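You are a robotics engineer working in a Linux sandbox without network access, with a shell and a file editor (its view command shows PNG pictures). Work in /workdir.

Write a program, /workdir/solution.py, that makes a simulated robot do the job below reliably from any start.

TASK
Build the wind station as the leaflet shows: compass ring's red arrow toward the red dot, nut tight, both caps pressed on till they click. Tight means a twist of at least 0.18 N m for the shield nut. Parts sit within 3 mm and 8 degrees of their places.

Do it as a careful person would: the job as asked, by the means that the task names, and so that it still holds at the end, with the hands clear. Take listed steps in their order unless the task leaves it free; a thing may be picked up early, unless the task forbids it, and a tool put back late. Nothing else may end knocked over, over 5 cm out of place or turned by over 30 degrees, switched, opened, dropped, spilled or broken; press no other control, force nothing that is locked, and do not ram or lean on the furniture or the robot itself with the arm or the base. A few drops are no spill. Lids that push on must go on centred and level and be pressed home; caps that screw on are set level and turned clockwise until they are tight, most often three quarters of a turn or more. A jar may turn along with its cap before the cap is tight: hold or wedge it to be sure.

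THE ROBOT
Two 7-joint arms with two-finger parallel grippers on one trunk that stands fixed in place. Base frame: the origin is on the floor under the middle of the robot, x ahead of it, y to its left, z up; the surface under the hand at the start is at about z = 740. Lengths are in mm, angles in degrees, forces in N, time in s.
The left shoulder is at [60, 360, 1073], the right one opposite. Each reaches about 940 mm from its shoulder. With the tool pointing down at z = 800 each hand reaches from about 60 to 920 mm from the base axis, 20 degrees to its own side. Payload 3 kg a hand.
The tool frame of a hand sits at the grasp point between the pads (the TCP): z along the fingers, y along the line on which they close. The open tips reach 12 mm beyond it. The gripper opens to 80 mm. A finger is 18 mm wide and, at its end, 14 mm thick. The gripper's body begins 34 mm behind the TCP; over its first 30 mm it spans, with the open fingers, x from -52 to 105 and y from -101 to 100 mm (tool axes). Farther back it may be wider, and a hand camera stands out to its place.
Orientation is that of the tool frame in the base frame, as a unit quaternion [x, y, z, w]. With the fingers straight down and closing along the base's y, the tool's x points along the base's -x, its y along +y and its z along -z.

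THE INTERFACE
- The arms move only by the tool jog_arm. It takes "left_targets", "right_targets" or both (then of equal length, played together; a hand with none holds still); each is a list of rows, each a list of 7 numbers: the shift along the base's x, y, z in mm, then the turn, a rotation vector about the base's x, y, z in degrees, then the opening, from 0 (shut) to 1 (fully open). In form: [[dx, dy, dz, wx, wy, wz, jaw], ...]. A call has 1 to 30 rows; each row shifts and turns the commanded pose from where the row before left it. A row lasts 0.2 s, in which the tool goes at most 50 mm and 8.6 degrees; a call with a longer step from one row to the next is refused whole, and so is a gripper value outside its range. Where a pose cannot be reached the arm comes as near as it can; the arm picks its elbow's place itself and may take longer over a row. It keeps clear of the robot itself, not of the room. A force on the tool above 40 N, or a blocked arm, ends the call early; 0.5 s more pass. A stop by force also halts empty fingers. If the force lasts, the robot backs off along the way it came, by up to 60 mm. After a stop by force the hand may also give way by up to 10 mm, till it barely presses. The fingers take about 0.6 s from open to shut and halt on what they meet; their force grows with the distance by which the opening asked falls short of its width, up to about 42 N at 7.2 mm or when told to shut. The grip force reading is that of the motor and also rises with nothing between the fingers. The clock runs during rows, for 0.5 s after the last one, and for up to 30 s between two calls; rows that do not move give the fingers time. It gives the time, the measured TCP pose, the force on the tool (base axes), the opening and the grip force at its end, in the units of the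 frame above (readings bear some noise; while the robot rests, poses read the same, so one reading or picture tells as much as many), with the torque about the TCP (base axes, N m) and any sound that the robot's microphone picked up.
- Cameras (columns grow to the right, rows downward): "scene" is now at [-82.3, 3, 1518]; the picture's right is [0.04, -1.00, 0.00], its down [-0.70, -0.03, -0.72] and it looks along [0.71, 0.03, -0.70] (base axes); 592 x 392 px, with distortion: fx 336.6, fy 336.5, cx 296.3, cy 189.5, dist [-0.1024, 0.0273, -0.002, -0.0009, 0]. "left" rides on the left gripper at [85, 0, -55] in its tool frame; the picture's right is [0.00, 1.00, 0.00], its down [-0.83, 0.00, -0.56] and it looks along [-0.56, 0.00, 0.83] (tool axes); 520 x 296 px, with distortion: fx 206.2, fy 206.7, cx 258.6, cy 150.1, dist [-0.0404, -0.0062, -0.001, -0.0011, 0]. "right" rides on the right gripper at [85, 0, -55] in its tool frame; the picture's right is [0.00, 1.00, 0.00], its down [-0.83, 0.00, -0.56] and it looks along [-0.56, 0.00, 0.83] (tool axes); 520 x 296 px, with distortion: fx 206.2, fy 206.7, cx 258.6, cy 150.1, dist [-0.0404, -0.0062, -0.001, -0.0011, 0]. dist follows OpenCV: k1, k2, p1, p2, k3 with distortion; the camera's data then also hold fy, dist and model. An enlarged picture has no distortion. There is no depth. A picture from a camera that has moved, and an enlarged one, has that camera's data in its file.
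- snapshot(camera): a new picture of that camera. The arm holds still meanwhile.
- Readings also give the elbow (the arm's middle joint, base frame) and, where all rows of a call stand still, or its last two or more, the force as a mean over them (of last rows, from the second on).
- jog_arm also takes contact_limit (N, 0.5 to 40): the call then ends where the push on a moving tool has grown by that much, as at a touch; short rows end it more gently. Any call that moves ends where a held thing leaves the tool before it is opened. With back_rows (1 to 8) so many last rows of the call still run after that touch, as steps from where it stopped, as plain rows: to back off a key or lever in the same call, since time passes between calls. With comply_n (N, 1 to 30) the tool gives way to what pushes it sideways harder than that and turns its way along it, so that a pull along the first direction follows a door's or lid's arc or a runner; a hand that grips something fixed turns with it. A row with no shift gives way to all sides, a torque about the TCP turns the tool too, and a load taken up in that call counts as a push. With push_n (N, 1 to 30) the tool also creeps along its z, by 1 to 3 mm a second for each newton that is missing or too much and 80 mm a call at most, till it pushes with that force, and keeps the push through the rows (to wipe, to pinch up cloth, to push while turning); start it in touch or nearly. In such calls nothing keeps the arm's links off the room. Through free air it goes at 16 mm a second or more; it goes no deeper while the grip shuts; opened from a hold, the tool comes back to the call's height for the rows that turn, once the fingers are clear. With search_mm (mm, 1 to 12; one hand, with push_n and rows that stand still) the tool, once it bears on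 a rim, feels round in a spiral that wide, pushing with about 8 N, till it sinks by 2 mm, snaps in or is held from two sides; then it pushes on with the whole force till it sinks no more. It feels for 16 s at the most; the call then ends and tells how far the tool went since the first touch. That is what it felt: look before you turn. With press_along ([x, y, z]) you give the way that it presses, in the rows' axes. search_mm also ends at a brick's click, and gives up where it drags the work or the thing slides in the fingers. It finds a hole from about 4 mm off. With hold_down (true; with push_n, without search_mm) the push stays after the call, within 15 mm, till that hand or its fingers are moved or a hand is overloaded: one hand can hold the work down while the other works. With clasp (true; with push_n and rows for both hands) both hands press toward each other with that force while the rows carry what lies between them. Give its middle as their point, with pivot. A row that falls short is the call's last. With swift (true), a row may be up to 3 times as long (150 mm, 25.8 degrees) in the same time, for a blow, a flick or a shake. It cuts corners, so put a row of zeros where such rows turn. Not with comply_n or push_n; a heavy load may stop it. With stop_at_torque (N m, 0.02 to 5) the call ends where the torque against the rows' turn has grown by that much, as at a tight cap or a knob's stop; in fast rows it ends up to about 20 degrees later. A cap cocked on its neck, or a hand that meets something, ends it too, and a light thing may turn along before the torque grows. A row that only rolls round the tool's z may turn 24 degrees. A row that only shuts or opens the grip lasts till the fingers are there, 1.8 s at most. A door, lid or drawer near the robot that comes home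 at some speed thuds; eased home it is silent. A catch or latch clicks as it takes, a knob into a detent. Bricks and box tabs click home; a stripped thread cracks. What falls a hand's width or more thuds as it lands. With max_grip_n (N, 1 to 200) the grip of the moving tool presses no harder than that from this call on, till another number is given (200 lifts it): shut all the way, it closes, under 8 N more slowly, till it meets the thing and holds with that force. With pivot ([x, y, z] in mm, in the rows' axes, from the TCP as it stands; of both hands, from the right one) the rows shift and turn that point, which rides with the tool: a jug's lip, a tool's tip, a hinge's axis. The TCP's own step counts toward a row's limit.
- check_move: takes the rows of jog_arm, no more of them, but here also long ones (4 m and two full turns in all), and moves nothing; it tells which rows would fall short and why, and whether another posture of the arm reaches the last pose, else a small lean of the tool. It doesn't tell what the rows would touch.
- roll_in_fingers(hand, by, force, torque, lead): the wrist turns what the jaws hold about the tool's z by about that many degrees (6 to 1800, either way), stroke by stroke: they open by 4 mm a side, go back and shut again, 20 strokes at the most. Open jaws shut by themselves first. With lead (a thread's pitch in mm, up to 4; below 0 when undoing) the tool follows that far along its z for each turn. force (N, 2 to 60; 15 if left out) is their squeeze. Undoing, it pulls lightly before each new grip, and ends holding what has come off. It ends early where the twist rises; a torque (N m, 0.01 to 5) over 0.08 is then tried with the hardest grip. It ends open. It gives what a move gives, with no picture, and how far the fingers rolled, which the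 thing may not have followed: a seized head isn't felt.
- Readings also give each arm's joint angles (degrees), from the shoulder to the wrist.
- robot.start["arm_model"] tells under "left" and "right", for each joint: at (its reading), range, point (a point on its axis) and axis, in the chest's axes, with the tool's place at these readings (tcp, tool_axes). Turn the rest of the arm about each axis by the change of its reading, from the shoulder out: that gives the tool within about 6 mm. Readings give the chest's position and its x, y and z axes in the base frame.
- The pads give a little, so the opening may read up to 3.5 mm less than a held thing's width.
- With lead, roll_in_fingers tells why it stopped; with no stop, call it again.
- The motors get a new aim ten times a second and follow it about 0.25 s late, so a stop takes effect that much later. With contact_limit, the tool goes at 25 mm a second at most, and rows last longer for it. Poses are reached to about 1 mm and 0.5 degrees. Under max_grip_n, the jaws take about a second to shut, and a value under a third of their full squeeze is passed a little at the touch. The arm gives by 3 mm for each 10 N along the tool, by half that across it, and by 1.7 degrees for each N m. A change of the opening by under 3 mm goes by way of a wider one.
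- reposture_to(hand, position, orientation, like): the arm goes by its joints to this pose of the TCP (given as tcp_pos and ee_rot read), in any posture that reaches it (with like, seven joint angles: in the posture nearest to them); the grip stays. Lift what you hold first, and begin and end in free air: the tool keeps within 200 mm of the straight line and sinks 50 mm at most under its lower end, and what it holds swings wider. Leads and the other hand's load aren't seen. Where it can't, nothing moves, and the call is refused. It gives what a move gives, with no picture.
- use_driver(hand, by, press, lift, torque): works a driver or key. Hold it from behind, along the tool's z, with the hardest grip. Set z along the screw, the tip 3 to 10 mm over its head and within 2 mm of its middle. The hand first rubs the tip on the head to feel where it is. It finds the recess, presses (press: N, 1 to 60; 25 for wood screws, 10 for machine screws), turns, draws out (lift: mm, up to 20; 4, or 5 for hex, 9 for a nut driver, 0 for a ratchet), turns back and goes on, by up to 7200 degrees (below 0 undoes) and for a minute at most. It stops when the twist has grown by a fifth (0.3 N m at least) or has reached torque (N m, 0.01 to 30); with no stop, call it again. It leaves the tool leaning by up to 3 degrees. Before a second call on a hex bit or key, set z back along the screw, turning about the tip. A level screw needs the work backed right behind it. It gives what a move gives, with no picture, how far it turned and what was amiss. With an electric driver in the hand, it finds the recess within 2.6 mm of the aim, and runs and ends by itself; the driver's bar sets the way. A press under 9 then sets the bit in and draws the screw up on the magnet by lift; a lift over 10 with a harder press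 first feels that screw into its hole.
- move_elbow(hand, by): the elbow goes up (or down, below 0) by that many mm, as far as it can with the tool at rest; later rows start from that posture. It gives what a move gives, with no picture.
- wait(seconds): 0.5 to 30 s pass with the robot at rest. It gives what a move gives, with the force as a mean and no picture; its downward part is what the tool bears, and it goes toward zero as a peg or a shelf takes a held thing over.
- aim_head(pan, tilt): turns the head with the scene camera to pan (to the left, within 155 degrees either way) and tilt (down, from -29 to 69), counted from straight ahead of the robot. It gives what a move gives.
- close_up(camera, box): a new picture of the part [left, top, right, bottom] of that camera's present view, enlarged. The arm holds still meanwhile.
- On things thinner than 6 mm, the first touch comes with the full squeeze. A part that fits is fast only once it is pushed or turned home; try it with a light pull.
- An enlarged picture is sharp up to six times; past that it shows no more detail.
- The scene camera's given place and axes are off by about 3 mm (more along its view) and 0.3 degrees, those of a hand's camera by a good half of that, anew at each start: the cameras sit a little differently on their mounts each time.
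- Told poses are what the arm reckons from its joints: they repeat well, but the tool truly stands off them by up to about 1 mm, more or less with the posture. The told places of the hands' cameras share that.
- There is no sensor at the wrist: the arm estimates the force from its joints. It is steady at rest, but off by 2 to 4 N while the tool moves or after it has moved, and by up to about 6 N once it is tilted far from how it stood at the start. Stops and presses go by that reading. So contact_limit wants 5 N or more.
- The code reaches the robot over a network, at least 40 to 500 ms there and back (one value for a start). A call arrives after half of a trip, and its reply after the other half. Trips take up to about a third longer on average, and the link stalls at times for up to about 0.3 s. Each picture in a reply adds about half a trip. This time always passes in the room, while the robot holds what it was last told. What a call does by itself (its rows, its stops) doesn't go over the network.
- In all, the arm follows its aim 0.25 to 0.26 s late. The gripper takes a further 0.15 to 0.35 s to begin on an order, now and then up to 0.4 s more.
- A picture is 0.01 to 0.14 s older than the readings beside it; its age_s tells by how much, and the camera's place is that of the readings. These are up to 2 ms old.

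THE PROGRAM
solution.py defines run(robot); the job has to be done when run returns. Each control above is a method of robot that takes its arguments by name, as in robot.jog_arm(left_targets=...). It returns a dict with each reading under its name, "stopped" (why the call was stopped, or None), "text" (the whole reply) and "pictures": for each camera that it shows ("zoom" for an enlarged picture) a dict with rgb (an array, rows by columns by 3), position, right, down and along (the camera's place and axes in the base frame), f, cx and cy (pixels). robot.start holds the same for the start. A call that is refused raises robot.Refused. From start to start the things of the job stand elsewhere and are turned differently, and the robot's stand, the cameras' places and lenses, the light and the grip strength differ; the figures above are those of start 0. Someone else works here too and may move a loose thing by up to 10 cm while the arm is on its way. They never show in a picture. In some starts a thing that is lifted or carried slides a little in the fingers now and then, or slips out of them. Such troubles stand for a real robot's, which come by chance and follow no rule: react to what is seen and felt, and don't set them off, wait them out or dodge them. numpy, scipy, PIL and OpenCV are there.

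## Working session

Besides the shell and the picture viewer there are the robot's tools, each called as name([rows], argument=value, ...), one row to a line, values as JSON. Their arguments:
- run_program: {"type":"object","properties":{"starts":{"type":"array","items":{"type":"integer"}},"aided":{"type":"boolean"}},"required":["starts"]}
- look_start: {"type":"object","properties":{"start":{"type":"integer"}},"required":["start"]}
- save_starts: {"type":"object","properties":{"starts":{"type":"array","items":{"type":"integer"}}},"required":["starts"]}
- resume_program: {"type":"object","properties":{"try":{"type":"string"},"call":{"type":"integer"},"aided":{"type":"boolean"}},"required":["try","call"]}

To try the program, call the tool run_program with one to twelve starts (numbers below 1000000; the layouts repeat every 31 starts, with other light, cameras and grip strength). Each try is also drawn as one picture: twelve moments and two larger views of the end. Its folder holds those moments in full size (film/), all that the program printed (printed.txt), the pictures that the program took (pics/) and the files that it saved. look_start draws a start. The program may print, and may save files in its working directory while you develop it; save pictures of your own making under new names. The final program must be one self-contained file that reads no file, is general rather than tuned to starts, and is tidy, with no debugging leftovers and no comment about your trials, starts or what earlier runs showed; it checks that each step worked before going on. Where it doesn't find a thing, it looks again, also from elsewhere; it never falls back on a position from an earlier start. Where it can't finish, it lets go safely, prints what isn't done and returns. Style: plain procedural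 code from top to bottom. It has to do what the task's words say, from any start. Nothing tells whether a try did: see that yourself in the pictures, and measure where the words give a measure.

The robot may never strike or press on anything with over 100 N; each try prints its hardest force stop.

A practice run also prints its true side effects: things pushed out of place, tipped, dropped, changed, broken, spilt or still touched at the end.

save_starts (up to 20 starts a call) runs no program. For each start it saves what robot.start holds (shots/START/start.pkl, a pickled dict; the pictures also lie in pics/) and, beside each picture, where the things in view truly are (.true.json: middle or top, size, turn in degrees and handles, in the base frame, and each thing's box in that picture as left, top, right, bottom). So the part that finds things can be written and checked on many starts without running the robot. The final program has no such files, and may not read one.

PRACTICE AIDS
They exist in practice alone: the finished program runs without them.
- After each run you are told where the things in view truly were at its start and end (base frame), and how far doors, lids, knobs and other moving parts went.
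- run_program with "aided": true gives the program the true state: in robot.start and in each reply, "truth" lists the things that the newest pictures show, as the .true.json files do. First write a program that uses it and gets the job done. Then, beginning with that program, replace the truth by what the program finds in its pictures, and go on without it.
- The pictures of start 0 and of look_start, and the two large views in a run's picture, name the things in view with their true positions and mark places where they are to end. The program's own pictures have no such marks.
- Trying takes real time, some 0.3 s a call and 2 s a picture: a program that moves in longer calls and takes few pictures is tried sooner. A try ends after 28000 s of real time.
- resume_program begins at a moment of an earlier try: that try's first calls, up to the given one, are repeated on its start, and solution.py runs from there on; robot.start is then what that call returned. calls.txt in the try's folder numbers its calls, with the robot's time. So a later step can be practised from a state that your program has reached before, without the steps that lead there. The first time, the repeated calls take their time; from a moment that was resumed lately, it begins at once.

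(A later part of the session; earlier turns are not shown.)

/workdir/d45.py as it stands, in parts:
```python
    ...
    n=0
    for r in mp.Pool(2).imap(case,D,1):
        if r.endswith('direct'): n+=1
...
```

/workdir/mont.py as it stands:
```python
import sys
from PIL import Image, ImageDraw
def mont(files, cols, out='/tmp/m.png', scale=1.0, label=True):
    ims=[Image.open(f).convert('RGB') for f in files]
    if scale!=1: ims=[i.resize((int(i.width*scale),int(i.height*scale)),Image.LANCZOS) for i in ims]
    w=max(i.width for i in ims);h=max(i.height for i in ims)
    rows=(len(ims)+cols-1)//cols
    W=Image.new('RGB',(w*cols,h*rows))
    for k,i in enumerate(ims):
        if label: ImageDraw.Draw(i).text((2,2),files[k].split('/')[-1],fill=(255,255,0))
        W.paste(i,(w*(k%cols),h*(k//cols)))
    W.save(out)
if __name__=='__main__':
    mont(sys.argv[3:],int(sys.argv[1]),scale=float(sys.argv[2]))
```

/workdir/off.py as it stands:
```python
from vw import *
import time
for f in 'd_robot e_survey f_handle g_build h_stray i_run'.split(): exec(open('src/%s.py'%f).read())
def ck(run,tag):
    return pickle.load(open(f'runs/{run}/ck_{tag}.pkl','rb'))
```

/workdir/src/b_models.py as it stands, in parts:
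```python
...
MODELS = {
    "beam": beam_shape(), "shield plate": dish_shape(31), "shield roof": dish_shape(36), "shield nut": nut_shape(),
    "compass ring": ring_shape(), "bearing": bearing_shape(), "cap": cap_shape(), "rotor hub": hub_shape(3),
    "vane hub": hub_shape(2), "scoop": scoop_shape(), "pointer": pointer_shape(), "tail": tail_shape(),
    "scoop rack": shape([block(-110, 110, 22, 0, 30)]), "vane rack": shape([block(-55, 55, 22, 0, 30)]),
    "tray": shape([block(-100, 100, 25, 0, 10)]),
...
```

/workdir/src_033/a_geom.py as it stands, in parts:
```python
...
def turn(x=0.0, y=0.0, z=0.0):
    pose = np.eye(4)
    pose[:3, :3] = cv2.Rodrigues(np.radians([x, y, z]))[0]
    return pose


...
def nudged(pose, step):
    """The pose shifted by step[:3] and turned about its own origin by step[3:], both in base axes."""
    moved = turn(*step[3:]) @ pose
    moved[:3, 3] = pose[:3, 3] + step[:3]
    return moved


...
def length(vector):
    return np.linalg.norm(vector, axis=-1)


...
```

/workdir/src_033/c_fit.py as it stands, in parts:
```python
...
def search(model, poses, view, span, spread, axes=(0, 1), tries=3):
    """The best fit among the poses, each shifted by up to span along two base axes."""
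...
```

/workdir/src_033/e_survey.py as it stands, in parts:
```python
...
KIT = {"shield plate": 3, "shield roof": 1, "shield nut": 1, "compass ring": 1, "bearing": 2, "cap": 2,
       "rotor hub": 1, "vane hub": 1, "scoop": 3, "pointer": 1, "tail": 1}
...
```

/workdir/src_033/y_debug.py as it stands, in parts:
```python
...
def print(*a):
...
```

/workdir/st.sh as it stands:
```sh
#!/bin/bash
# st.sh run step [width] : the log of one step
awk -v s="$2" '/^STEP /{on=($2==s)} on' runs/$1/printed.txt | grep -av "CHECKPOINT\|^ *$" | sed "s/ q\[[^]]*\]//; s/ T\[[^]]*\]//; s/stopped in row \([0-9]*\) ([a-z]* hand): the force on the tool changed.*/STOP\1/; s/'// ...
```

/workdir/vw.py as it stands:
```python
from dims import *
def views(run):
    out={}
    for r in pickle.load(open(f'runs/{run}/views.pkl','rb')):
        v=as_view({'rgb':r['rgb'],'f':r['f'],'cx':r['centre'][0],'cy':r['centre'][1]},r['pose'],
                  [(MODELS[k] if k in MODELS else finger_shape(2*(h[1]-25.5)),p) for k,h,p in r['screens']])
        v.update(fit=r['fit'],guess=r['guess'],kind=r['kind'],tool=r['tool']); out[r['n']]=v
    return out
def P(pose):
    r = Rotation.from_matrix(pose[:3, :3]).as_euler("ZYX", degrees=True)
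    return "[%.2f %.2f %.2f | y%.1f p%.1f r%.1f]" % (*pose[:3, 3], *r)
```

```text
start 191: the program ran to its end; ended at 1027 s after 529 calls; force stops 0; side effects: none; picture: runs/034_start191/film.png
truly, at the start (base frame, mm): spindle bearing middle [602.0, 63.0, 753.0], turned -87.0 degrees; spindle bearing middle [605.0, 13.0, 753.0], turned -87.0 degrees; rotor hub middle [634.0, 148.0, 752.0], turned -108.0 degrees; wind scoop middle [755.0, 371.0, 775.0], turned 61.0 degrees; wind scoop middle [820.0, 334.0, 775.0], turned 61.0 degrees; wind scoop middle [886.0, 298.0, 775.0], turned 61.0 degrees; compass ring middle [634.0, -175.0, 745.0], turned -58.0 degrees; vane hub middle [647.0, -318.0, 752.0], turned -73.0 degrees; vane tail middle [923.0, -357.0, 785.0], turned -53.0 degrees; vane pointer middle [868.0, -383.0, 768.0], turned -53.0 degrees; shield plate middle [725.0, 113.0, 751.0], turned -85.0 degrees; shield plate middle [716.0, -13.0, 751.0], turned -109.0 degrees; shield plate middle [727.0, -158.0, 751.0], turned -89.0 degrees; shield roof middle [759.0, -272.0, 751.0], turned -65.0 degrees; spindle cap middle [607.0, -37.0, 758.0], turned -87.0 degrees; spindle cap middle [609.0, -87.0, 758.0], turned -87.0 degrees
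truly, at the end (base frame, mm): spindle bearing middle [832.0, 101.0, 809.0], turned -65.0 degrees; spindle bearing middle [831.0, -168.0, 809.0], turned -125.0 degrees; rotor hub middle [836.0, 104.0, 825.0], turned 28.0 degrees; wind scoop middle [885.0, 122.0, 836.0], turned 28.0 degrees; wind scoop middle [788.0, 137.0, 836.0], turned 148.0 degrees; wind scoop middle [823.0, 45.0, 836.0], turned -92.0 degrees; compass ring middle [831.0, -168.0, 783.0], turned 90.0 degrees; vane hub middle [831.0, -169.0, 825.0], turned -91.0 degrees; vane tail middle [831.0, -227.0, 846.0], turned -91.0 degrees; vane pointer middle [832.0, -122.0, 829.0], turned 89.0 degrees; shield plate middle [832.0, -33.0, 812.0], turned -100.0 degrees; shield plate middle [832.0, -33.0, 794.0], turned -125.0 degrees; shield plate middle [832.0, -33.0, 776.0], turned -89.0 degrees; shield roof middle [832.0, -33.0, 830.0], turned -51.0 degrees; spindle cap middle [832.0, 102.0, 846.0], turned -73.0 degrees; spindle cap middle [831.0, -168.0, 846.0], turned -43.0 degrees
n is built.
 1026.6 r wai [479.8, -500.1, 980.4] F[-0.4, 0.6, 0.3] T[0.01, -0.03, 0.03] w45.6 g0 q[-18, -10, -1, 145, 0, 45, -129] {'seconds': 0.5} 
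CHECKPOINT end clock 1026.6




























































































































































































































































































































































































































































































































































































































































































































































































































































































































































































































































































































































































































































































































































































































































































































































































































































































































































































































































































































































































































































































































































































































































































































































































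 TROUBLES None step 26

start 192: the program ran to its end; ended at 1095 s after 538 calls; force stops 0; side effects: none; picture: runs/034_start192/film.png
truly, at the start (base frame, mm): spindle bearing middle [628.0, 76.0, 753.0], turned -87.0 degrees; spindle bearing middle [630.0, 26.0, 753.0], turned -87.0 degrees; rotor hub middle [709.0, 172.0, 752.0], turned -91.0 degrees; wind scoop middle [683.0, 363.0, 775.0], turned 56.0 degrees; wind scoop middle [745.0, 320.0, 775.0], turned 56.0 degrees; wind scoop middle [806.0, 278.0, 775.0], turned 56.0 degrees; compass ring middle [647.0, -209.0, 745.0], turned -85.0 degrees; vane hub middle [601.0, -323.0, 752.0], turned -60.0 degrees; vane tail middle [916.0, -288.0, 785.0], turned -80.0 degrees; vane pointer middle [855.0, -286.0, 768.0], turned -80.0 degrees; shield plate middle [713.0, 69.0, 751.0], turned -82.0 degrees; shield plate middle [710.0, -46.0, 751.0], turned -87.0 degrees; shield plate middle [724.0, -148.0, 751.0], turned -86.0 degrees; shield roof middle [757.0, -258.0, 751.0], turned -88.0 degrees; spindle cap middle [633.0, -24.0, 758.0], turned -87.0 degrees; spindle cap middle [635.0, -73.0, 758.0], turned -87.0 degrees
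truly, at the end (base frame, mm): spindle bearing middle [831.0, 102.0, 809.0], turned -81.0 degrees; spindle bearing middle [830.0, -168.0, 809.0], turned -123.0 degrees; rotor hub middle [835.0, 105.0, 825.0], turned 28.0 degrees; wind scoop middle [884.0, 123.0, 836.0], turned 28.0 degrees; wind scoop middle [786.0, 138.0, 836.0], turned 148.0 degrees; wind scoop middle [822.0, 46.0, 836.0], turned -92.0 degrees; compass ring middle [831.0, -168.0, 783.0], turned 90.0 degrees; vane hub middle [831.0, -168.0, 825.0], turned -91.0 degrees; vane tail middle [830.0, -226.0, 846.0], turned -91.0 degrees; vane pointer middle [832.0, -121.0, 829.0], turned 89.0 degrees; shield plate middle [831.0, -33.0, 812.0], turned -97.0 degrees; shield plate middle [831.0, -32.0, 794.0], turned -103.0 degrees; shield plate middle [831.0, -32.0, 776.0], turned -87.0 degrees; shield roof middle [831.0, -32.0, 830.0], turned -74.0 degrees; spindle cap middle [831.0, 103.0, 846.0], turned -73.0 degrees; spindle cap middle [830.0, -167.0, 846.0], turned -72.0 degrees
.9, 980.5] F[0.8, 0.8, 1.7] T[-0.07, 0.17, -0.01] w46.1 g0 q[-17, -10, -1, 145, 0, 45, -128] {'seconds': 0.5} 
CHECKPOINT end clock 1094.5












































































































































































































































































































































































































































































































































































































































































































































































































































































































































































































































































































































































































































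















































































































































































































































































































































































































































































































































































































































































































































































































































































































































































































































































































































 TROUBLES [(14, 'the vane hub is not where it was')] step 26

start 193: the program ran to its end; ended at 1105 s after 515 calls; force stops 0; side effects: none; picture: runs/034_start193/film.png
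truly, at the start (base frame, mm): spindle bearing middle [645.0, 46.0, 753.0], turned -96.0 degrees; spindle bearing middle [640.0, -4.0, 753.0], turned -96.0 degrees; rotor hub middle [666.0, 172.0, 752.0], turned -94.0 degrees; wind scoop middle [793.0, 305.0, 775.0], turned 118.0 degrees; wind scoop middle [859.0, 340.0, 775.0], turned 118.0 degrees; wind scoop middle [926.0, 375.0, 775.0], turned 118.0 degrees; compass ring middle [628.0, -197.0, 745.0], turned -66.0 degrees; vane hub middle [623.0, -286.0, 752.0], turned -59.0 degrees; vane tail middle [895.0, -319.0, 785.0], turned -92.0 degrees; vane pointer middle [836.0, -304.0, 768.0], turned -92.0 degrees; shield plate middle [727.0, 91.0, 751.0], turned -96.0 degrees; shield plate middle [728.0, -20.0, 751.0], turned -93.0 degrees; shield plate middle [721.0, -162.0, 751.0], turned -94.0 degrees; shield roof middle [746.0, -285.0, 751.0], turned -90.0 degrees; spindle cap middle [635.0, -53.0, 758.0], turned -96.0 degrees; spindle cap middle [630.0, -103.0, 758.0], turned -96.0 degrees
truly, at the end (base frame, mm): spindle bearing middle [825.0, 98.0, 809.0], turned -85.0 degrees; spindle bearing middle [823.0, -172.0, 809.0], turned -43.0 degrees; rotor hub middle [825.0, 93.0, 825.0], turned -90.0 degrees; wind scoop middle [877.0, 120.0, 836.0], turned 30.0 degrees; wind scoop middle [819.0, 41.0, 836.0], turned -90.0 degrees; wind scoop middle [779.0, 132.0, 836.0], turned 150.0 degrees; compass ring middle [824.0, -172.0, 783.0], turned 90.0 degrees; vane hub middle [824.0, -172.0, 825.0], turned -91.0 degrees; vane tail middle [823.0, -231.0, 846.0], turned -91.0 degrees; vane pointer middle [825.0, -126.0, 829.0], turned 89.0 degrees; shield plate middle [824.0, -37.0, 812.0], turned -112.0 degrees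; shield plate middle [824.0, -37.0, 794.0], turned -93.0 degrees; shield plate middle [824.0, -37.0, 776.0], turned -94.0 degrees; shield roof middle [824.0, -37.0, 830.0], turned -77.0 degrees; spindle cap middle [825.0, 98.0, 846.0], turned -81.0 degrees; spindle cap middle [823.0, -172.0, 846.0], turned -81.0 degrees
5, 980.0] F[1.8, 0.6, 0.5] T[0.04, 0.22, -0.13] w45.9 g0 q[-20, -10, 2, 145, 0, 45, -128] {'seconds': 0.5} 
CHECKPOINT end clock 1105.2





















































































































































































































































































































































































































































































































































































































































































































































































































































































































































































































































































































































































































































































































































































































































































































































































































































































































































































































































































































































































































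






































































































































































































































































































































































 TROUBLES [(5, 'the shield plate is not where it was')] step 26

start 194: the program ran to its end; ended at 1026 s after 506 calls; force stops 0; side effects: none; picture: runs/034_start194/film.png
truly, at the start (base frame, mm): spindle bearing middle [621.0, 38.0, 753.0], turned -86.0 degrees; spindle bearing middle [624.0, -12.0, 753.0], turned -86.0 degrees; rotor hub middle [631.0, 122.0, 752.0], turned -99.0 degrees; wind scoop middle [771.0, 311.0, 775.0], turned 102.0 degrees; wind scoop middle [845.0, 327.0, 775.0], turned 102.0 degrees; wind scoop middle [918.0, 343.0, 775.0], turned 102.0 degrees; compass ring middle [622.0, -198.0, 745.0], turned -39.0 degrees; vane hub middle [623.0, -300.0, 752.0], turned -99.0 degrees; vane tail middle [867.0, -387.0, 785.0], turned -67.0 degrees; vane pointer middle [808.0, -400.0, 768.0], turned -67.0 degrees; shield plate middle [732.0, 101.0, 751.0], turned -79.0 degrees; shield plate middle [717.0, -28.0, 751.0], turned -110.0 degrees; shield plate middle [708.0, -128.0, 751.0], turned -92.0 degrees; shield roof middle [724.0, -253.0, 751.0], turned -101.0 degrees; spindle cap middle [627.0, -62.0, 758.0], turned -86.0 degrees; spindle cap middle [630.0, -112.0, 758.0], turned -86.0 degrees
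truly, at the end (base frame, mm): spindle bearing middle [821.0, 97.0, 809.0], turned -68.0 degrees; spindle bearing middle [823.0, -173.0, 809.0], turned -32.0 degrees; rotor hub middle [825.0, 99.0, 825.0], turned 28.0 degrees; wind scoop middle [874.0, 118.0, 836.0], turned 28.0 degrees; wind scoop middle [776.0, 132.0, 836.0], turned 148.0 degrees; wind scoop middle [813.0, 41.0, 836.0], turned -92.0 degrees; compass ring middle [823.0, -172.0, 783.0], turned 90.0 degrees; vane hub middle [823.0, -173.0, 825.0], turned -91.0 degrees; vane tail middle [823.0, -231.0, 846.0], turned -91.0 degrees; vane pointer middle [824.0, -126.0, 829.0], turned 89.0 degrees; shield plate middle [822.0, -37.0, 812.0], turned -94.0 degrees; shield plate middle [822.0, -37.0, 794.0], turned -109.0 degrees; shield plate middle [822.0, -37.0, 776.0], turned -92.0 degrees; shield roof middle [822.0, -37.0, 830.0], turned -85.0 degrees; spindle cap middle [821.0, 97.0, 846.0], turned -71.0 degrees; spindle cap middle [823.0, -173.0, 846.0], turned -41.0 degrees
n is built.
 1026.0 r wai [479.7, -499.7, 980.6] F[2.4, -0.7, -0.8] T[0.08, 0.31, 0.15] w45.8 g0 q[-38, -11, 20, 145, 6, 46, -132] {'seconds': 0.5} 
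CHECKPOINT end clock 1026.0




























































































































































































































































































































































































































































































































































































































































































































































































































































































































































































































































































































































































































































































































































































































































































































































































































































































































































































































































































































































































































































































































































































































































































































































































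 TROUBLES None step 26

start 195: the program ran to its end; ended at 1174 s after 574 calls; force stops 0; side effects: none; picture: runs/034_start195/film.png
truly, at the start (base frame, mm): spindle bearing middle [650.0, 52.0, 753.0], turned -98.0 degrees; spindle bearing middle [643.0, 2.0, 753.0], turned -98.0 degrees; rotor hub middle [638.0, 138.0, 752.0], turned -96.0 degrees; wind scoop middle [642.0, 301.0, 775.0], turned 101.0 degrees; wind scoop middle [715.0, 315.0, 775.0], turned 101.0 degrees; wind scoop middle [789.0, 330.0, 775.0], turned 101.0 degrees; compass ring middle [615.0, -193.0, 745.0], turned -58.0 degrees; vane hub middle [643.0, -285.0, 752.0], turned -126.0 degrees; vane tail middle [906.0, -284.0, 785.0], turned -58.0 degrees; vane pointer middle [848.0, -305.0, 768.0], turned -58.0 degrees; shield plate middle [727.0, 59.0, 751.0], turned -100.0 degrees; shield plate middle [727.0, -28.0, 751.0], turned -97.0 degrees; shield plate middle [723.0, -111.0, 751.0], turned -89.0 degrees; shield roof middle [751.0, -285.0, 751.0], turned -87.0 degrees; spindle cap middle [636.0, -48.0, 758.0], turned -98.0 degrees; spindle cap middle [630.0, -97.0, 758.0], turned -98.0 degrees
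truly, at the end (base frame, mm): spindle bearing middle [831.0, 102.0, 809.0], turned -77.0 degrees; spindle bearing middle [830.0, -168.0, 809.0], turned -27.0 degrees; rotor hub middle [835.0, 105.0, 825.0], turned 29.0 degrees; wind scoop middle [883.0, 125.0, 836.0], turned 29.0 degrees; wind scoop middle [786.0, 136.0, 836.0], turned 149.0 degrees; wind scoop middle [824.0, 46.0, 836.0], turned -91.0 degrees; compass ring middle [830.0, -168.0, 783.0], turned 89.0 degrees; vane hub middle [830.0, -168.0, 825.0], turned -92.0 degrees; vane tail middle [829.0, -226.0, 846.0], turned -92.0 degrees; vane pointer middle [832.0, -121.0, 829.0], turned 88.0 degrees; shield plate middle [831.0, -33.0, 812.0], turned -116.0 degrees; shield plate middle [831.0, -33.0, 794.0], turned -97.0 degrees; shield plate middle [831.0, -33.0, 776.0], turned -90.0 degrees; shield roof middle [831.0, -33.0, 830.0], turned -72.0 degrees; spindle cap middle [831.0, 103.0, 846.0], turned -83.0 degrees; spindle cap middle [830.0, -167.0, 846.0], turned -38.0 degrees
 q[-38, -11, 19, 145, 5, 45, -132] {'seconds': 0.5} 
CHECKPOINT end clock 1174.3







































































































































































































































































































































































































































































































































































































































































































































































































































































































































































































































































































































































































































































































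




















































































































































































































































































































































































































































































































































































































































































































































































































































































































































































































































































 TROUBLES [(14, 'a move of the right hand was stopped in row 20 (right hand): the held thing left the tool;')] step 26

start 196: the program ran to its end; ended at 1014 s after 516 calls; force stops 0; side effects: none; picture: runs/034_start196/film.png
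truly, at the start (base frame, mm): spindle bearing middle [646.0, 78.0, 753.0], turned -100.0 degrees; spindle bearing middle [636.0, 29.0, 753.0], turned -100.0 degrees; rotor hub middle [738.0, 189.0, 752.0], turned -98.0 degrees; wind scoop middle [714.0, 324.0, 775.0], turned 100.0 degrees; wind scoop middle [788.0, 337.0, 775.0], turned 100.0 degrees; wind scoop middle [862.0, 350.0, 775.0], turned 100.0 degrees; compass ring middle [614.0, -169.0, 745.0], turned -43.0 degrees; vane hub middle [653.0, -311.0, 752.0], turned -73.0 degrees; vane tail middle [883.0, -327.0, 785.0], turned -89.0 degrees; vane pointer middle [823.0, -316.0, 768.0], turned -90.0 degrees; shield plate middle [726.0, 108.0, 751.0], turned -89.0 degrees; shield plate middle [722.0, -46.0, 751.0], turned -87.0 degrees; shield plate middle [717.0, -174.0, 751.0], turned -88.0 degrees; shield roof middle [736.0, -284.0, 751.0], turned -78.0 degrees; spindle cap middle [627.0, -20.0, 758.0], turned -100.0 degrees; spindle cap middle [618.0, -69.0, 758.0], turned -100.0 degrees
truly, at the end (base frame, mm): spindle bearing middle [830.0, 102.0, 809.0], turned -82.0 degrees; spindle bearing middle [829.0, -168.0, 809.0], turned -122.0 degrees; rotor hub middle [834.0, 104.0, 825.0], turned 29.0 degrees; wind scoop middle [883.0, 123.0, 836.0], turned 29.0 degrees; wind scoop middle [785.0, 137.0, 836.0], turned 149.0 degrees; wind scoop middle [822.0, 45.0, 836.0], turned -91.0 degrees; compass ring middle [829.0, -168.0, 783.0], turned 90.0 degrees; vane hub middle [829.0, -168.0, 825.0], turned -93.0 degrees; vane tail middle [827.0, -226.0, 846.0], turned -93.0 degrees; vane pointer middle [832.0, -122.0, 829.0], turned 87.0 degrees; shield plate middle [830.0, -33.0, 812.0], turned -105.0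 degrees; shield plate middle [830.0, -33.0, 794.0], turned -88.0 degrees; shield plate middle [830.0, -33.0, 776.0], turned -92.0 degrees; shield roof middle [830.0, -33.0, 830.0], turned -64.0 degrees; spindle cap middle [830.0, 102.0, 846.0], turned -86.0 degrees; spindle cap middle [829.0, -168.0, 846.0], turned -117.0 degrees
n is built.
 1013.8 r wai [479.8, -499.6, 980.1] F[-0.2, 1.9, 1.0] T[-0.13, 0.04, -0.1] w46.0 g0 q[-18, -11, -1, 145, 0, 45, -128] {'seconds': 0.5} 
CHECKPOINT end clock 1013.8


































































































































































































































































































































































































































































































































































































































































































































































































































































































































































































































































































































































































































































































































































































































































































































































































































































































































































































































































































































































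

























































































































































































































































































































































































































 TROUBLES None step 26

start 197: the program ran to its end; ended at 1061 s after 467 calls; force stops 0; side effects: none; picture: runs/034_start197/film.png
truly, at the start (base frame, mm): spindle bearing middle [618.0, 85.0, 753.0], turned -89.0 degrees; spindle bearing middle [619.0, 35.0, 753.0], turned -89.0 degrees; rotor hub middle [671.0, 155.0, 752.0], turned -91.0 degrees; wind scoop middle [675.0, 268.0, 775.0], turned 101.0 degrees; wind scoop middle [749.0, 283.0, 775.0], turned 101.0 degrees; wind scoop middle [822.0, 297.0, 775.0], turned 101.0 degrees; compass ring middle [616.0, -174.0, 745.0], turned -63.0 degrees; vane hub middle [665.0, -280.0, 752.0], turned -75.0 degrees; vane tail middle [843.0, -402.0, 785.0], turned -69.0 degrees; vane pointer middle [783.0, -413.0, 768.0], turned -69.0 degrees; shield plate middle [716.0, 66.0, 751.0], turned -96.0 degrees; shield plate middle [723.0, -23.0, 751.0], turned -87.0 degrees; shield plate middle [727.0, -132.0, 751.0], turned -107.0 degrees; shield roof middle [765.0, -258.0, 751.0], turned -87.0 degrees; spindle cap middle [620.0, -15.0, 758.0], turned -89.0 degrees; spindle cap middle [622.0, -65.0, 758.0], turned -89.0 degrees
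truly, at the end (base frame, mm): spindle bearing middle [828.0, 100.0, 809.0], turned -84.0 degrees; spindle bearing middle [827.0, -170.0, 809.0], turned -122.0 degrees; rotor hub middle [832.0, 102.0, 825.0], turned 28.0 degrees; wind scoop middle [881.0, 122.0, 836.0], turned 28.0 degrees; wind scoop middle [783.0, 135.0, 836.0], turned 148.0 degrees; wind scoop middle [820.0, 44.0, 836.0], turned -92.0 degrees; compass ring middle [828.0, -169.0, 783.0], turned 90.0 degrees; vane hub middle [828.0, -170.0, 825.0], turned -92.0 degrees; vane tail middle [827.0, -228.0, 846.0], turned -92.0 degrees; vane pointer middle [829.0, -123.0, 829.0], turned 88.0 degrees; shield plate middle [827.0, -34.0, 812.0], turned -112.0 degrees; shield plate middle [827.0, -34.0, 794.0], turned -87.0 degrees; shield plate middle [828.0, -34.0, 776.0], turned -109.0 degrees; shield roof middle [827.0, -34.0, 830.0], turned -73.0 degrees; spindle cap middle [828.0, 100.0, 846.0], turned -74.0 degrees; spindle cap middle [827.0, -170.0, 846.0], turned -74.0 degrees
980.1] F[2.4, -1.2, -0.6] T[0.05, 0.15, -0.02] w45.9 g0 q[-38, -11, 20, 145, 6, 45, -133] {'seconds': 0.5} 
CHECKPOINT end clock 1060.4














































































































































































































































































































































































































































































































































































































































































































































































































































































































































































































































































































































































































































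













































































































































































































































































































































































































































































































































































































































































































































































































































































































































































































































































































































 TROUBLES [(4, 'the shield plate is not where it was')] step 26
```

```bash
cd /workdir && ./st.sh 034_start188 18 135 | grep -v -E "^STOCK" | head -120
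```

```text
STEP 18 mount [left,scoop,2]
731.6 l [813.3,122.0,865.7] F[-1.2,1.2,-3.2] w31.4 g0  
733.9 l [813.0,121.1,834.3] F[-1.3,-0.4,-1.6] w31.4 g0 {cl9} 
738.7 l [807.9,77.8,834.0] F[-0.4,-0.7,-3.5] w19.5 g0  
741.1 l [808.0,77.6,898.6] F[-0.8,-0.5,-2.2] w31.4 g0  
FIT 100 rotor hub 0.80 [827.52 98.15 812.46 | y-8.9 p0.0 r0.0] d=[0.9,0.6,0.0,0.0,0.0,-0.3] none
747.5 l [709.5,264.8,836.4] F[0.4,-1.0,-1.0] w79.7 g0  
FIT 101 scoop 0.88 [710.73 266.96 770.40 | y105.0 p2.7 r0.0] d=[1.0,1.0,0.1,0.0,0.0,0.3] none
PLAN left scoop [711.00 265.98 786.39 | y105.0 p-21.0 r180.0] w 12.8 grip [-1.77 0.00 15.92 | y0.0 p-23.7 r180.0]
751.3 l [710.5,265.7,786.4] F[-0.1,-1.8,-1.7] w27.2 g0 {cl9} 
752.5 l [710.5,265.6,786.7] F[0.8,-0.3,-0.9] w12.2 g35  
754.1 l [710.3,265.7,812.2] F[-0.5,-0.4,-2.6] w12.2 g35  
759.2 l [825.8,66.5,887.4] F[0.8,-0.6,-2.7] w12.2 g35  
FIT 102 rotor hub 0.73 [827.52 97.74 812.46 | y-9.1 p0.0 r0.0] d=[0.0,-0.4,0.0,0.0,0.0,-0.1] none
761.6 l [850.2,94.4,872.7] F[-0.2,-0.8,-1.1] w12.2 g35  
FIT 103 scoop 0.64 [-4.64 0.20 15.59 | y0.0 p-23.2 r180.0] d=[0.0,-0.4,-0.1,-0.1,0.5,-0.2] none
FIT 104 scoop 0.74 [-3.40 0.27 12.14 | y0.1 p-27.3 r179.3] d=[1.3,-0.3,-3.5,-0.7,-3.6,-0.4] none
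763.1 l [849.8,93.9,869.3] F[-0.5,0.0,-1.2] w12.2 g34  
FIT 105 scoop 0.69 [-3.44 0.20 12.11 | y0.1 p-27.2 r179.2] d=[-0.0,-0.1,-0.0,-0.0,0.1,0.1] none
FIT 106 scoop 0.76 [-4.63 0.20 15.68 | y0.3 p-22.4 r178.9] d=[-1.2,-0.1,3.5,-0.4,4.9,0.0] none
GOAL [850.28 94.16 842.71 | y-9.3 p-27.2 r-179.2]
765.0 l [849.2,94.1,859.1] F[-1.0,0.0,-0.1] w12.2 g35 {cl9} 
766.0 l [849.3,94.0,858.9] F[-4.3,-0.3,-0.1] w12.2 g36  
767.0 l [849.5,94.0,858.9] F[-7.7,1.3,0.1] w12.2 g35  
768.1 l [849.6,93.9,858.8] F[-7.7,1.7,1.8] w12.2 g34  
769.8 l [850.3,93.8,859.7] F[-7.2,0.9,1.7] w12.2 g35 {cl8} STOP5
772.6 l [848.7,94.5,849.0] F[-1.1,-0.6,0.5] w12.2 g35 {push_n: 6,press_along: [0,0,-1],search_mm: 3.5} stopped in row 5 (left hand): it
>> the left tool went since the first touch: [-1.4,0.8,-10.6]
774.2 l [848.8,94.6,848.2] F[-1.2,0.2,0.1] w12.2 g35 {cl8} STOP4
778.9 l [848.3,94.4,848.1] F[1.6,-0.9,-0.3] w12.2 g35 {push_n: 6,press_along: [0,0,-1],search_mm: 3.5} stopped in row 5 (left hand): it
>> the left tool went since the first touch: [-1.0,0.2,0.7]
780.3 l [848.4,94.5,847.5] F[-0.1,-0.8,5.1] w12.2 g35 {cl8} 
781.7 l [848.4,94.3,847.3] F[-0.7,1.2,12.2] w12.2 g35 {cl8} 
PART [-1.5,0.0,4.7,-0.5,-1.7,0.1]
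783.4 l [847.9,94.6,858.8] F[-2.3,-0.4,-1.3] w12.2 g35  
785.2 l [825.4,65.6,883.8] F[-1.5,-0.7,-1.9] w12.2 g35  
FIT 107 rotor hub 0.66 [826.94 98.01 812.46 | y-9.6 p0.0 r0.0] d=[-0.6,0.3,0.0,0.0,0.0,-0.5] none
788.0 l [849.8,93.9,869.3] F[0.0,-0.2,-2.5] w12.2 g34  
FIT 108 scoop 0.76 [-3.67 0.06 12.36 | y0.4 p-27.3 r179.2] d=[-0.2,-0.1,0.3,-0.0,-0.2,0.3] none
FIT 109 scoop 0.77 [-4.64 0.17 15.39 | y0.4 p-23.6 r179.0] d=[-1.2,-0.0,3.3,-0.2,3.6,0.2] none
GOAL [849.68 94.08 843.03 | y-9.5 p-27.3 r-179.3]
789.9 l [849.8,93.8,859.6] F[-1.6,0.6,0.5] w12.2 g35 {cl9} 
791.5 l [849.0,93.6,858.1] F[-2.5,0.0,-2.6] w12.2 g35 {cl8} STOP5
797.6 l [848.2,94.0,847.7] F[-0.1,-0.4,-1.5] w12.2 g35 {push_n: 6,press_along: [0,0,-1],search_mm: 3.5} stopped in row 5 (left hand): i
>> the left tool went since the first touch: [-1.0,0.4,0.3]
799.1 l [848.5,93.8,847.3] F[-1.6,0.7,5.1] w12.2 g35 {cl8} 
800.5 l [848.6,93.7,847.1] F[-1.0,0.9,10.1] w12.2 g34 {cl8} 
802.0 l [848.7,93.6,846.9] F[-2.0,1.9,16.1] w12.2 g35 {cl8} 
PART [-0.8,-0.6,3.9,-0.3,-0.8,0.1]
803.6 l [848.3,94.1,856.9] F[-0.6,0.6,-3.2] w12.2 g35  
805.5 l [823.9,66.0,884.0] F[-0.9,-0.6,-0.6] w12.2 g35  
FIT 110 rotor hub 0.70 [826.78 97.93 812.46 | y-10.3 p0.0 r0.0] d=[-0.2,-0.1,0.0,0.0,0.0,-0.8] none
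808.2 l [849.4,93.6,868.3] F[-1.0,-0.7,-1.9] w12.2 g35  
FIT 111 scoop 0.76 [-3.89 0.22 12.63 | y0.4 p-27.7 r179.2] d=[-0.2,0.2,0.3,-0.0,-0.3,-0.1] none
FIT 112 scoop 0.77 [-4.92 0.16 15.83 | y0.5 p-23.7 r179.1] d=[-1.3,0.1,3.5,-0.1,3.6,-0.0] none
GOAL [849.49 93.85 843.35 | y-10.4 p-27.7 r-179.3]
810.3 l [849.1,93.6,859.0] F[-0.9,0.3,-0.6] w12.2 g35 {cl9} 
811.3 l [849.0,93.8,858.8] F[-0.2,-0.1,-0.9] w12.2 g35  
812.4 l [849.3,93.8,858.8] F[-1.9,0.9,-1.3] w12.2 g35  
814.8 l [849.2,94.6,847.5] F[-1.4,1.0,-0.5] w12.2 g35 {cl8} STOP9
818.7 l [848.5,94.6,847.5] F[2.2,-0.2,-2.2] w12.2 g35 {push_n: 6,press_along: [0,0,-1],search_mm: 3.5} stopped in row 5 (left hand): it
>> the left tool went since the first touch: [-0.8,0.5,0.2]
820.1 l [848.7,94.5,847.2] F[-1.2,1.3,3.5] w12.2 g35 {cl8} 
821.4 l [848.8,94.3,847.1] F[-1.0,0.1,7.4] w12.2 g34 {cl8} 
822.7 l [848.8,94.2,846.8] F[-2.8,-0.3,11.7] w12.2 g35 {cl8} 
PART [-0.5,0.2,3.5,-0.5,-0.8,0.0]
824.3 l [848.4,94.8,858.9] F[-0.7,1.0,-2.8] w12.2 g35  
Trouble with the second scoop: the scoop does not go down to its seat
825.4 l wai [848.4,94.7,858.8] F[-1.0,-0.1,-2.2] w12.2 g35 {seconds: 0.5} 
827.0 l [848.0,94.9,889.8] F[-0.9,0.9,-2.1] w12.2 g35  
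830.8 l [663.4,148.1,813.0] F[-0.1,-1.0,-1.2] w12.2 g35  
833.2 l [663.2,147.7,783.2] F[0.0,-0.9,-1.5] w12.2 g35 {cl6} 
835.0 l [663.5,148.1,805.0] F[-1.0,-0.3,-2.4] w22.1 g0  
837.1 l [662.9,147.5,831.1] F[0.0,-1.0,-1.8] w79.7 g0  
LAID [690. 160. 766.]
840.5 l [479.9,500.3,979.6] F[-1.2,0.3,-2.2] w79.7 g0  
846.9 l [756.2,98.0,909.8] F[-1.0,-0.3,-1.7] w79.7 g0  
FIT 113 rotor hub 0.80 [826.96 97.84 812.46 | y-8.8 p0.0 r0.0] d=[-0.1,0.1,0.0,0.0,0.0,-0.2] none
852.8 l [479.8,500.6,979.5] F[-2.1,0.5,-2.9] w79.7 g0  
856.3 r [756.0,-172.0,910.1] F[0.9,1.5,-1.4] w80.0 g0  
FIT 114 vane hub 0.81 [826.07 -171.21 812.46 | y14.9 p0.0 r0.0] d=[-0.2,-0.3,0.0,0.0,0.0,0.0] none
861.7 r [479.6,-499.6,979.7] F[1.8,2.3,0.9] w80.0 g0  
866.2 l [761.9,94.8,910.0] F[-0.5,1.8,-2.3] w79.7 g0  
868.6 l [792.0,174.1,910.3] F[-0.6,1.3,-1.6] w79.7 g0  
878.7 l [593.9,162.2,909.8] F[-1.0,-0.6,-1.4] w79.7 g0  
880.6 l [687.0,245.6,909.9] F[-0.6,0.9,-1.8] w79.7 g0  
882.8 l [610.4,38.0,909.9] F[-0.2,1.0,-3.0] w79.7 g0  
LOCATE scoop [677.0,131.0,774.0] ([664.25 133.79 748.99 | y26.7 p-15.4 r96.3],96)
FIT 118 scoop 0.00 [664.25 133.79 748.99 | y26.7 p-15.4 r96.3] d=[-12.7,2.9,-25.2,97.3,10.9,32.9] none
FIT 119 scoop 0.00 [664.25 133.79 748.99 | y26.7 p-15.4 r96.3] d=[-12.7,2.9,-25.2,97.3,10.9,32.9] none
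FIT 120 scoop 0.00 [664.25 133.79 748.99 | y26.7 p-15.4 r96.3] d=[-12.7,2.9,-25.2,97.3,10.9,32.9] none
LIFT scoop right w 41.7 [] lean 17 [704.51 147.02 766.26 | y-168.7 p13.3 r169.9]
900.4 l [479.5,500.1,980.2] F[-0.8,-0.5,-1.5] w79.7 g0  
905.9 r [695.8,137.7,809.3] F[0.3,2.1,-0.3] w50.9 g0  
FIT 121 scoop 0.45 [663.14 133.56 748.98 | y26.8 p-15.3 r96.3] d=[-1.1,-0.2,-0.0,-0.0,0.1,0.2] none
PLAN right scoop [703.39 146.92 766.26 | y-168.5 p13.2 r169.9] w 41.70000000000001 grip [45.02 6.21 5.61 | y-180.0 p15.0 r-90.0]
908.8 r [702.5,146.9,766.4] F[0.5,2.9,-0.7] w50.9 g0 {cl9} 
910.6 r [702.7,146.9,767.1] F[0.3,2.6,1.1] w4.5 g35  
Trouble with the second scoop: the fingers missed the scoop
911.8 r wai [702.7,146.8,767.1] F[0.5,2.7,1.5] w4.5 g35 {seconds: 0.5} 
915.2 r [702.8,147.0,929.7] F[0.6,2.6,-2.3] w18.6 g0 {max_grip_n: 200} 
919.2 r [480.2,-500.1,979.3] F[0.6,3.0,-2.4] w18.6 g0  
925.6 l [756.9,97.9,909.3] F[-0.5,0.0,-2.6] w79.7 g0  
FIT 122 rotor hub 0.80 [827.11 97.84 812.46 | y-8.8 p0.0 r0.0] d=[-0.1,-0.1,0.0,0.0,0.0,0.0] none
932.2 l [479.3,501.0,979.2] F[1.0,0.5,-1.6] w79.7 g0  
936.7 r [756.2,-170.5,909.5] F[0.3,2.3,-1.5] w80.0 g0  
FIT 123 vane hub 0.81 [826.08 -171.29 812.46 | y-165.0 p0.0 r0.0] d=[-0.2,0.0,0.0,0.0,0.0,0.0] none
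942.0 r [480.5,-500.0,979.2] F[-0.8,4.2,-2.0] w80.0 g0  
945.8 l [761.6,93.9,909.3] F[-1.4,-1.2,-1.9] w79.7 g0  
947.6 l [791.9,174.8,909.7] F[-1.1,-0.7,-2.6] w79.7 g0  
958.8 l [599.0,172.9,909.5] F[-0.3,-0.7,-2.0] w79.7 g0  
960.6 l [710.8,250.2,909.1] F[0.2,-0.2,-0.9] w79.7 g0  
963.0 l [637.9,42.1,910.1] F[-0.8,0.2,-1.0] w79.7 g0  
LOCATE scoop [703.0,136.0,774.0] ([664.42 133.35 748.35 | y30.7 p-14.5 r90.8],91)
FIT 127 scoop 0.00 [664.42 133.35 748.35 | y30.7 p-14.5 r90.8] d=[-38.4,-2.3,-25.8,91.8,13.3,35.3] none
FIT 128 scoop 0.00 [664.42 133.35 748.35 | y30.7 p-14.5 r90.8] d=[-38.4,-2.3,-25.8,91.8,13.3,35.3] none
FIT 129 scoop 0.00 [664.42 133.35 748.35 | y30.7 p-14.5 r90.8] d=[-38.4,-2.3,-25.8,91.8,13.3,35.3] none
LIFT scoop right w 41.7 [] lean 20 [702.91 149.92 769.77 | y30.6 p-20.0 r-179.2]
986.0 l [479.3,500.4,979.5] F[0.0,-0.9,-2.5] w79.7 g0  
991.7 r [690.1,141.6,810.9] F[1.2,2.2,-1.3] w50.9 g0  
```

```bash
cd /workdir && python3 mont.py 2 1.5 runs/034_start188/f103.jpg runs/034_start188/f104.jpg runs/034_start188/f105.jpg runs/034_start188/f106.jpg
```

```text
(no output)
```

View /tmp/m.png

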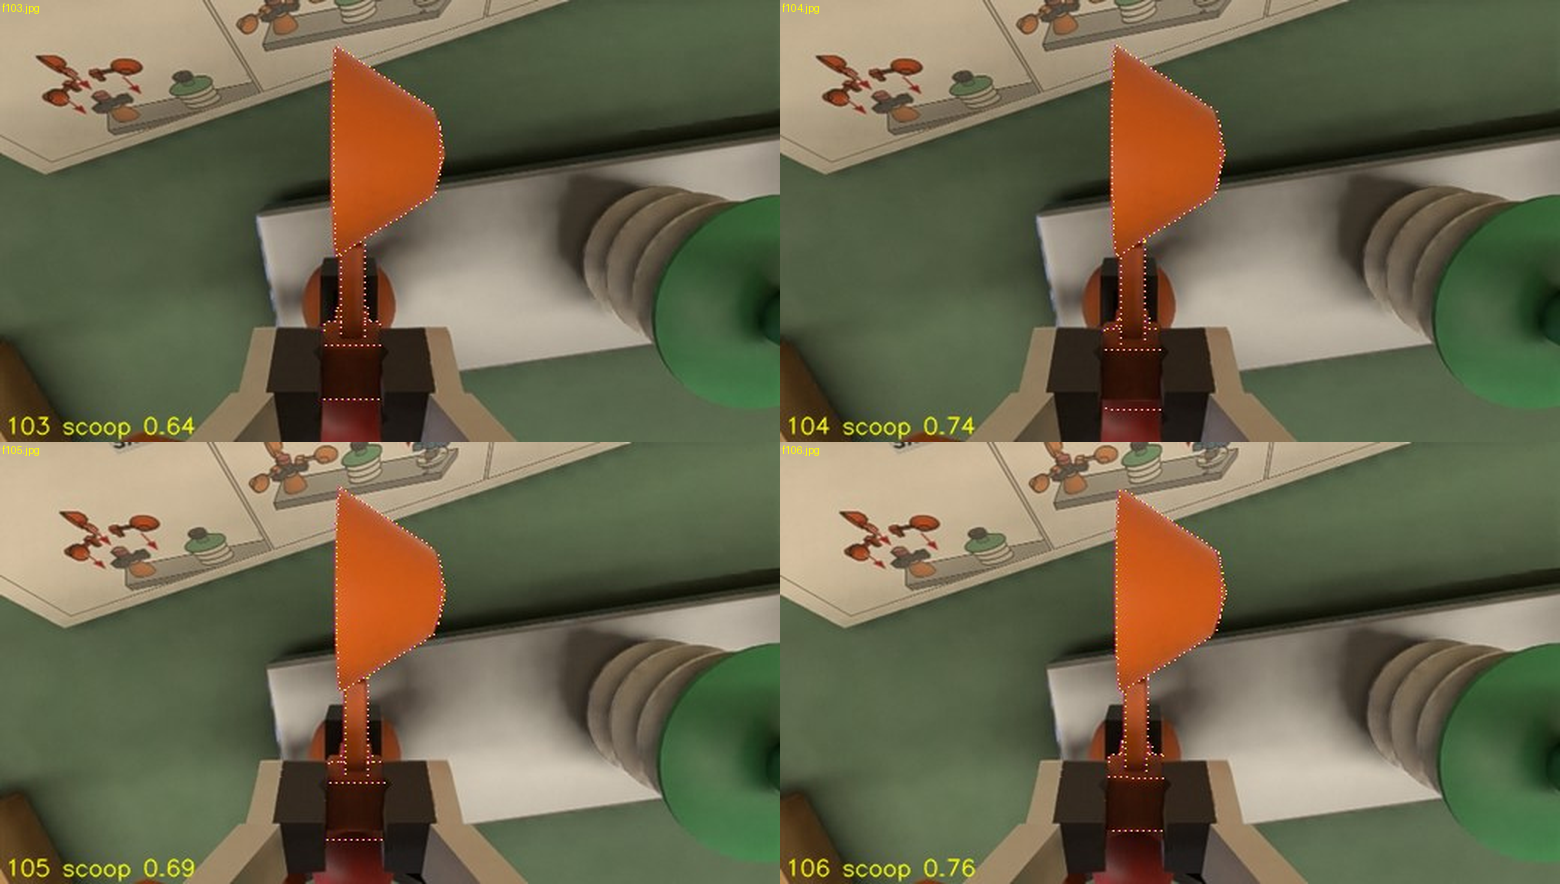

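```bash
cd /workdir && nproc && ls runs | sed 's/_.*//' | uniq -c | tr '\n' ' ' && cat > d52.py <<'EOF'
from off import *
import glob, multiprocessing as mp
def cases(run):
    try: V=views(run)
    except Exception as e: return []
    out=[]
    for n in sorted(V):
        v=V[n]
        if n+1 in V and v['kind'] in KIT and length(v['fit'][:3,3])<100 and V[n+1]['kind']==v['kind'] and np.array_equal(v['rgb'],V[n+1]['rgb']):
            kind=v['kind']; model=MODELS[kind]; held=v['guess']
            still,s=search(model,[held],v,0.8,(0.6,0.6,0.4,0.2,0.7,0.5))
            still2,s2=search(model,[held],v,0.8,(0.6,0.6,0.4,1,0.7,1))
            near,sn=search(model,[held],v,0.8,(3,0.6,3,1,6,1))
            rolls=kind in ("compass ring","rotor hub","vane hub")
            poses=[nudged(held,[0,0,0,0,tip,0])@turn(z=roll) for tip in range(-36,37,6) for roll in range(-18*rolls,18*rolls+1,6)]
            slid,b=search(model,poses,v,10,(3,0.6,3,1,6,1),(0,2),8)
            out.append(dict(run=run,n=n,kind=kind,held=held,still=still,s=s,still2=still2,s2=s2,near=near,sn=sn,slid=slid,b=b))
    return out
if __name__=='__main__':
    cv2.setNumThreads(1)
    runs=[r[5:] for r in sorted(glob.glob('runs/0*')) if int(r[5:8])>=20]
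    with mp.Pool(4) as p: R=sum(p.map(cases,runs,1),[])
    pickle.dump(R,open('/tmp/loads.pkl','wb')); print(len(R))
EOF
time OMP_NUM_THREADS=1 python3 d52.py
```

```text
2
      1 002       1 003       1 004       1 005       1 007       6 008       1 009       1 010       1 011       1 012       2 013       4 014       8 015       1 016      12 017       6 018       1 019       4 020       1 021       1 022       1 023       1 024      12 025      12 026       1 027       1 028       1 029       1 030       1 031       1 032      12 033      12 034 
Still running in the background as job /tmp/bash_jobs.1000/6c3b6cde5a7c (pid 11042).
```

```bash
cat /tmp/bash_jobs.1000/6c3b6cde5a7c/stdout /tmp/bash_jobs.1000/6c3b6cde5a7c/stderr | tail; ps aux --sort=-%cpu | head -8 | cut -c1-160; free -m
```

```text
2
      1 002       1 003       1 004       1 005       1 007       6 008       1 009       1 010       1 011       1 012       2 013       4 014       8 015       1 016      12 017       6 018       1 019       4 020       1 021       1 022       1 023       1 024      12 025      12 026       1 027       1 028       1 029       1 030       1 031       1 032      12 033      12 034 USER       PID %CPU %MEM    VSZ   RSS TTY      STAT START   TIME COMMAND
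root     11060  0.6  0.0      0     0 ?        I    03:48   0:06 [kdamond.0]
root         1  0.5  0.3  68060 14652 ?        S<Ll Dec23   4:21 /process_api --firecracker-init --addr 0.0.0.0:2024 --max-ws-buffer-size 32768 --block-local-co
               total        used        free      shared  buff/cache   available
Mem:            3984        2267        1796          13          89        1716
Swap:              0           0           0
```

```bash
kill -- -$(cat /tmp/bash_jobs.1000/6c3b6cde5a7c/pid); cd /workdir && python3 - <<'EOF'
s=open('d52.py').read()
s=s.replace("    try: V=views(run)\n","    try: V=views(run,lambda r: length(r['fit'][:3,3])<100)\n").replace("mp.Pool(4)","mp.Pool(2)")
open('d52.py','w').write(s)
s=open('vw.py').read()
s=s.replace("def views(run):","def views(run,keep=lambda r:True):").replace("        v=as_view","        if not keep(r): continue\n        v=as_view")
open('vw.py','w').write(s)
EOF
time OMP_NUM_THREADS=1 timeout 560 python3 d52.py
```

```text
896
real	4m37.695s
user	8m57.626s
sys	0m5.533s
```

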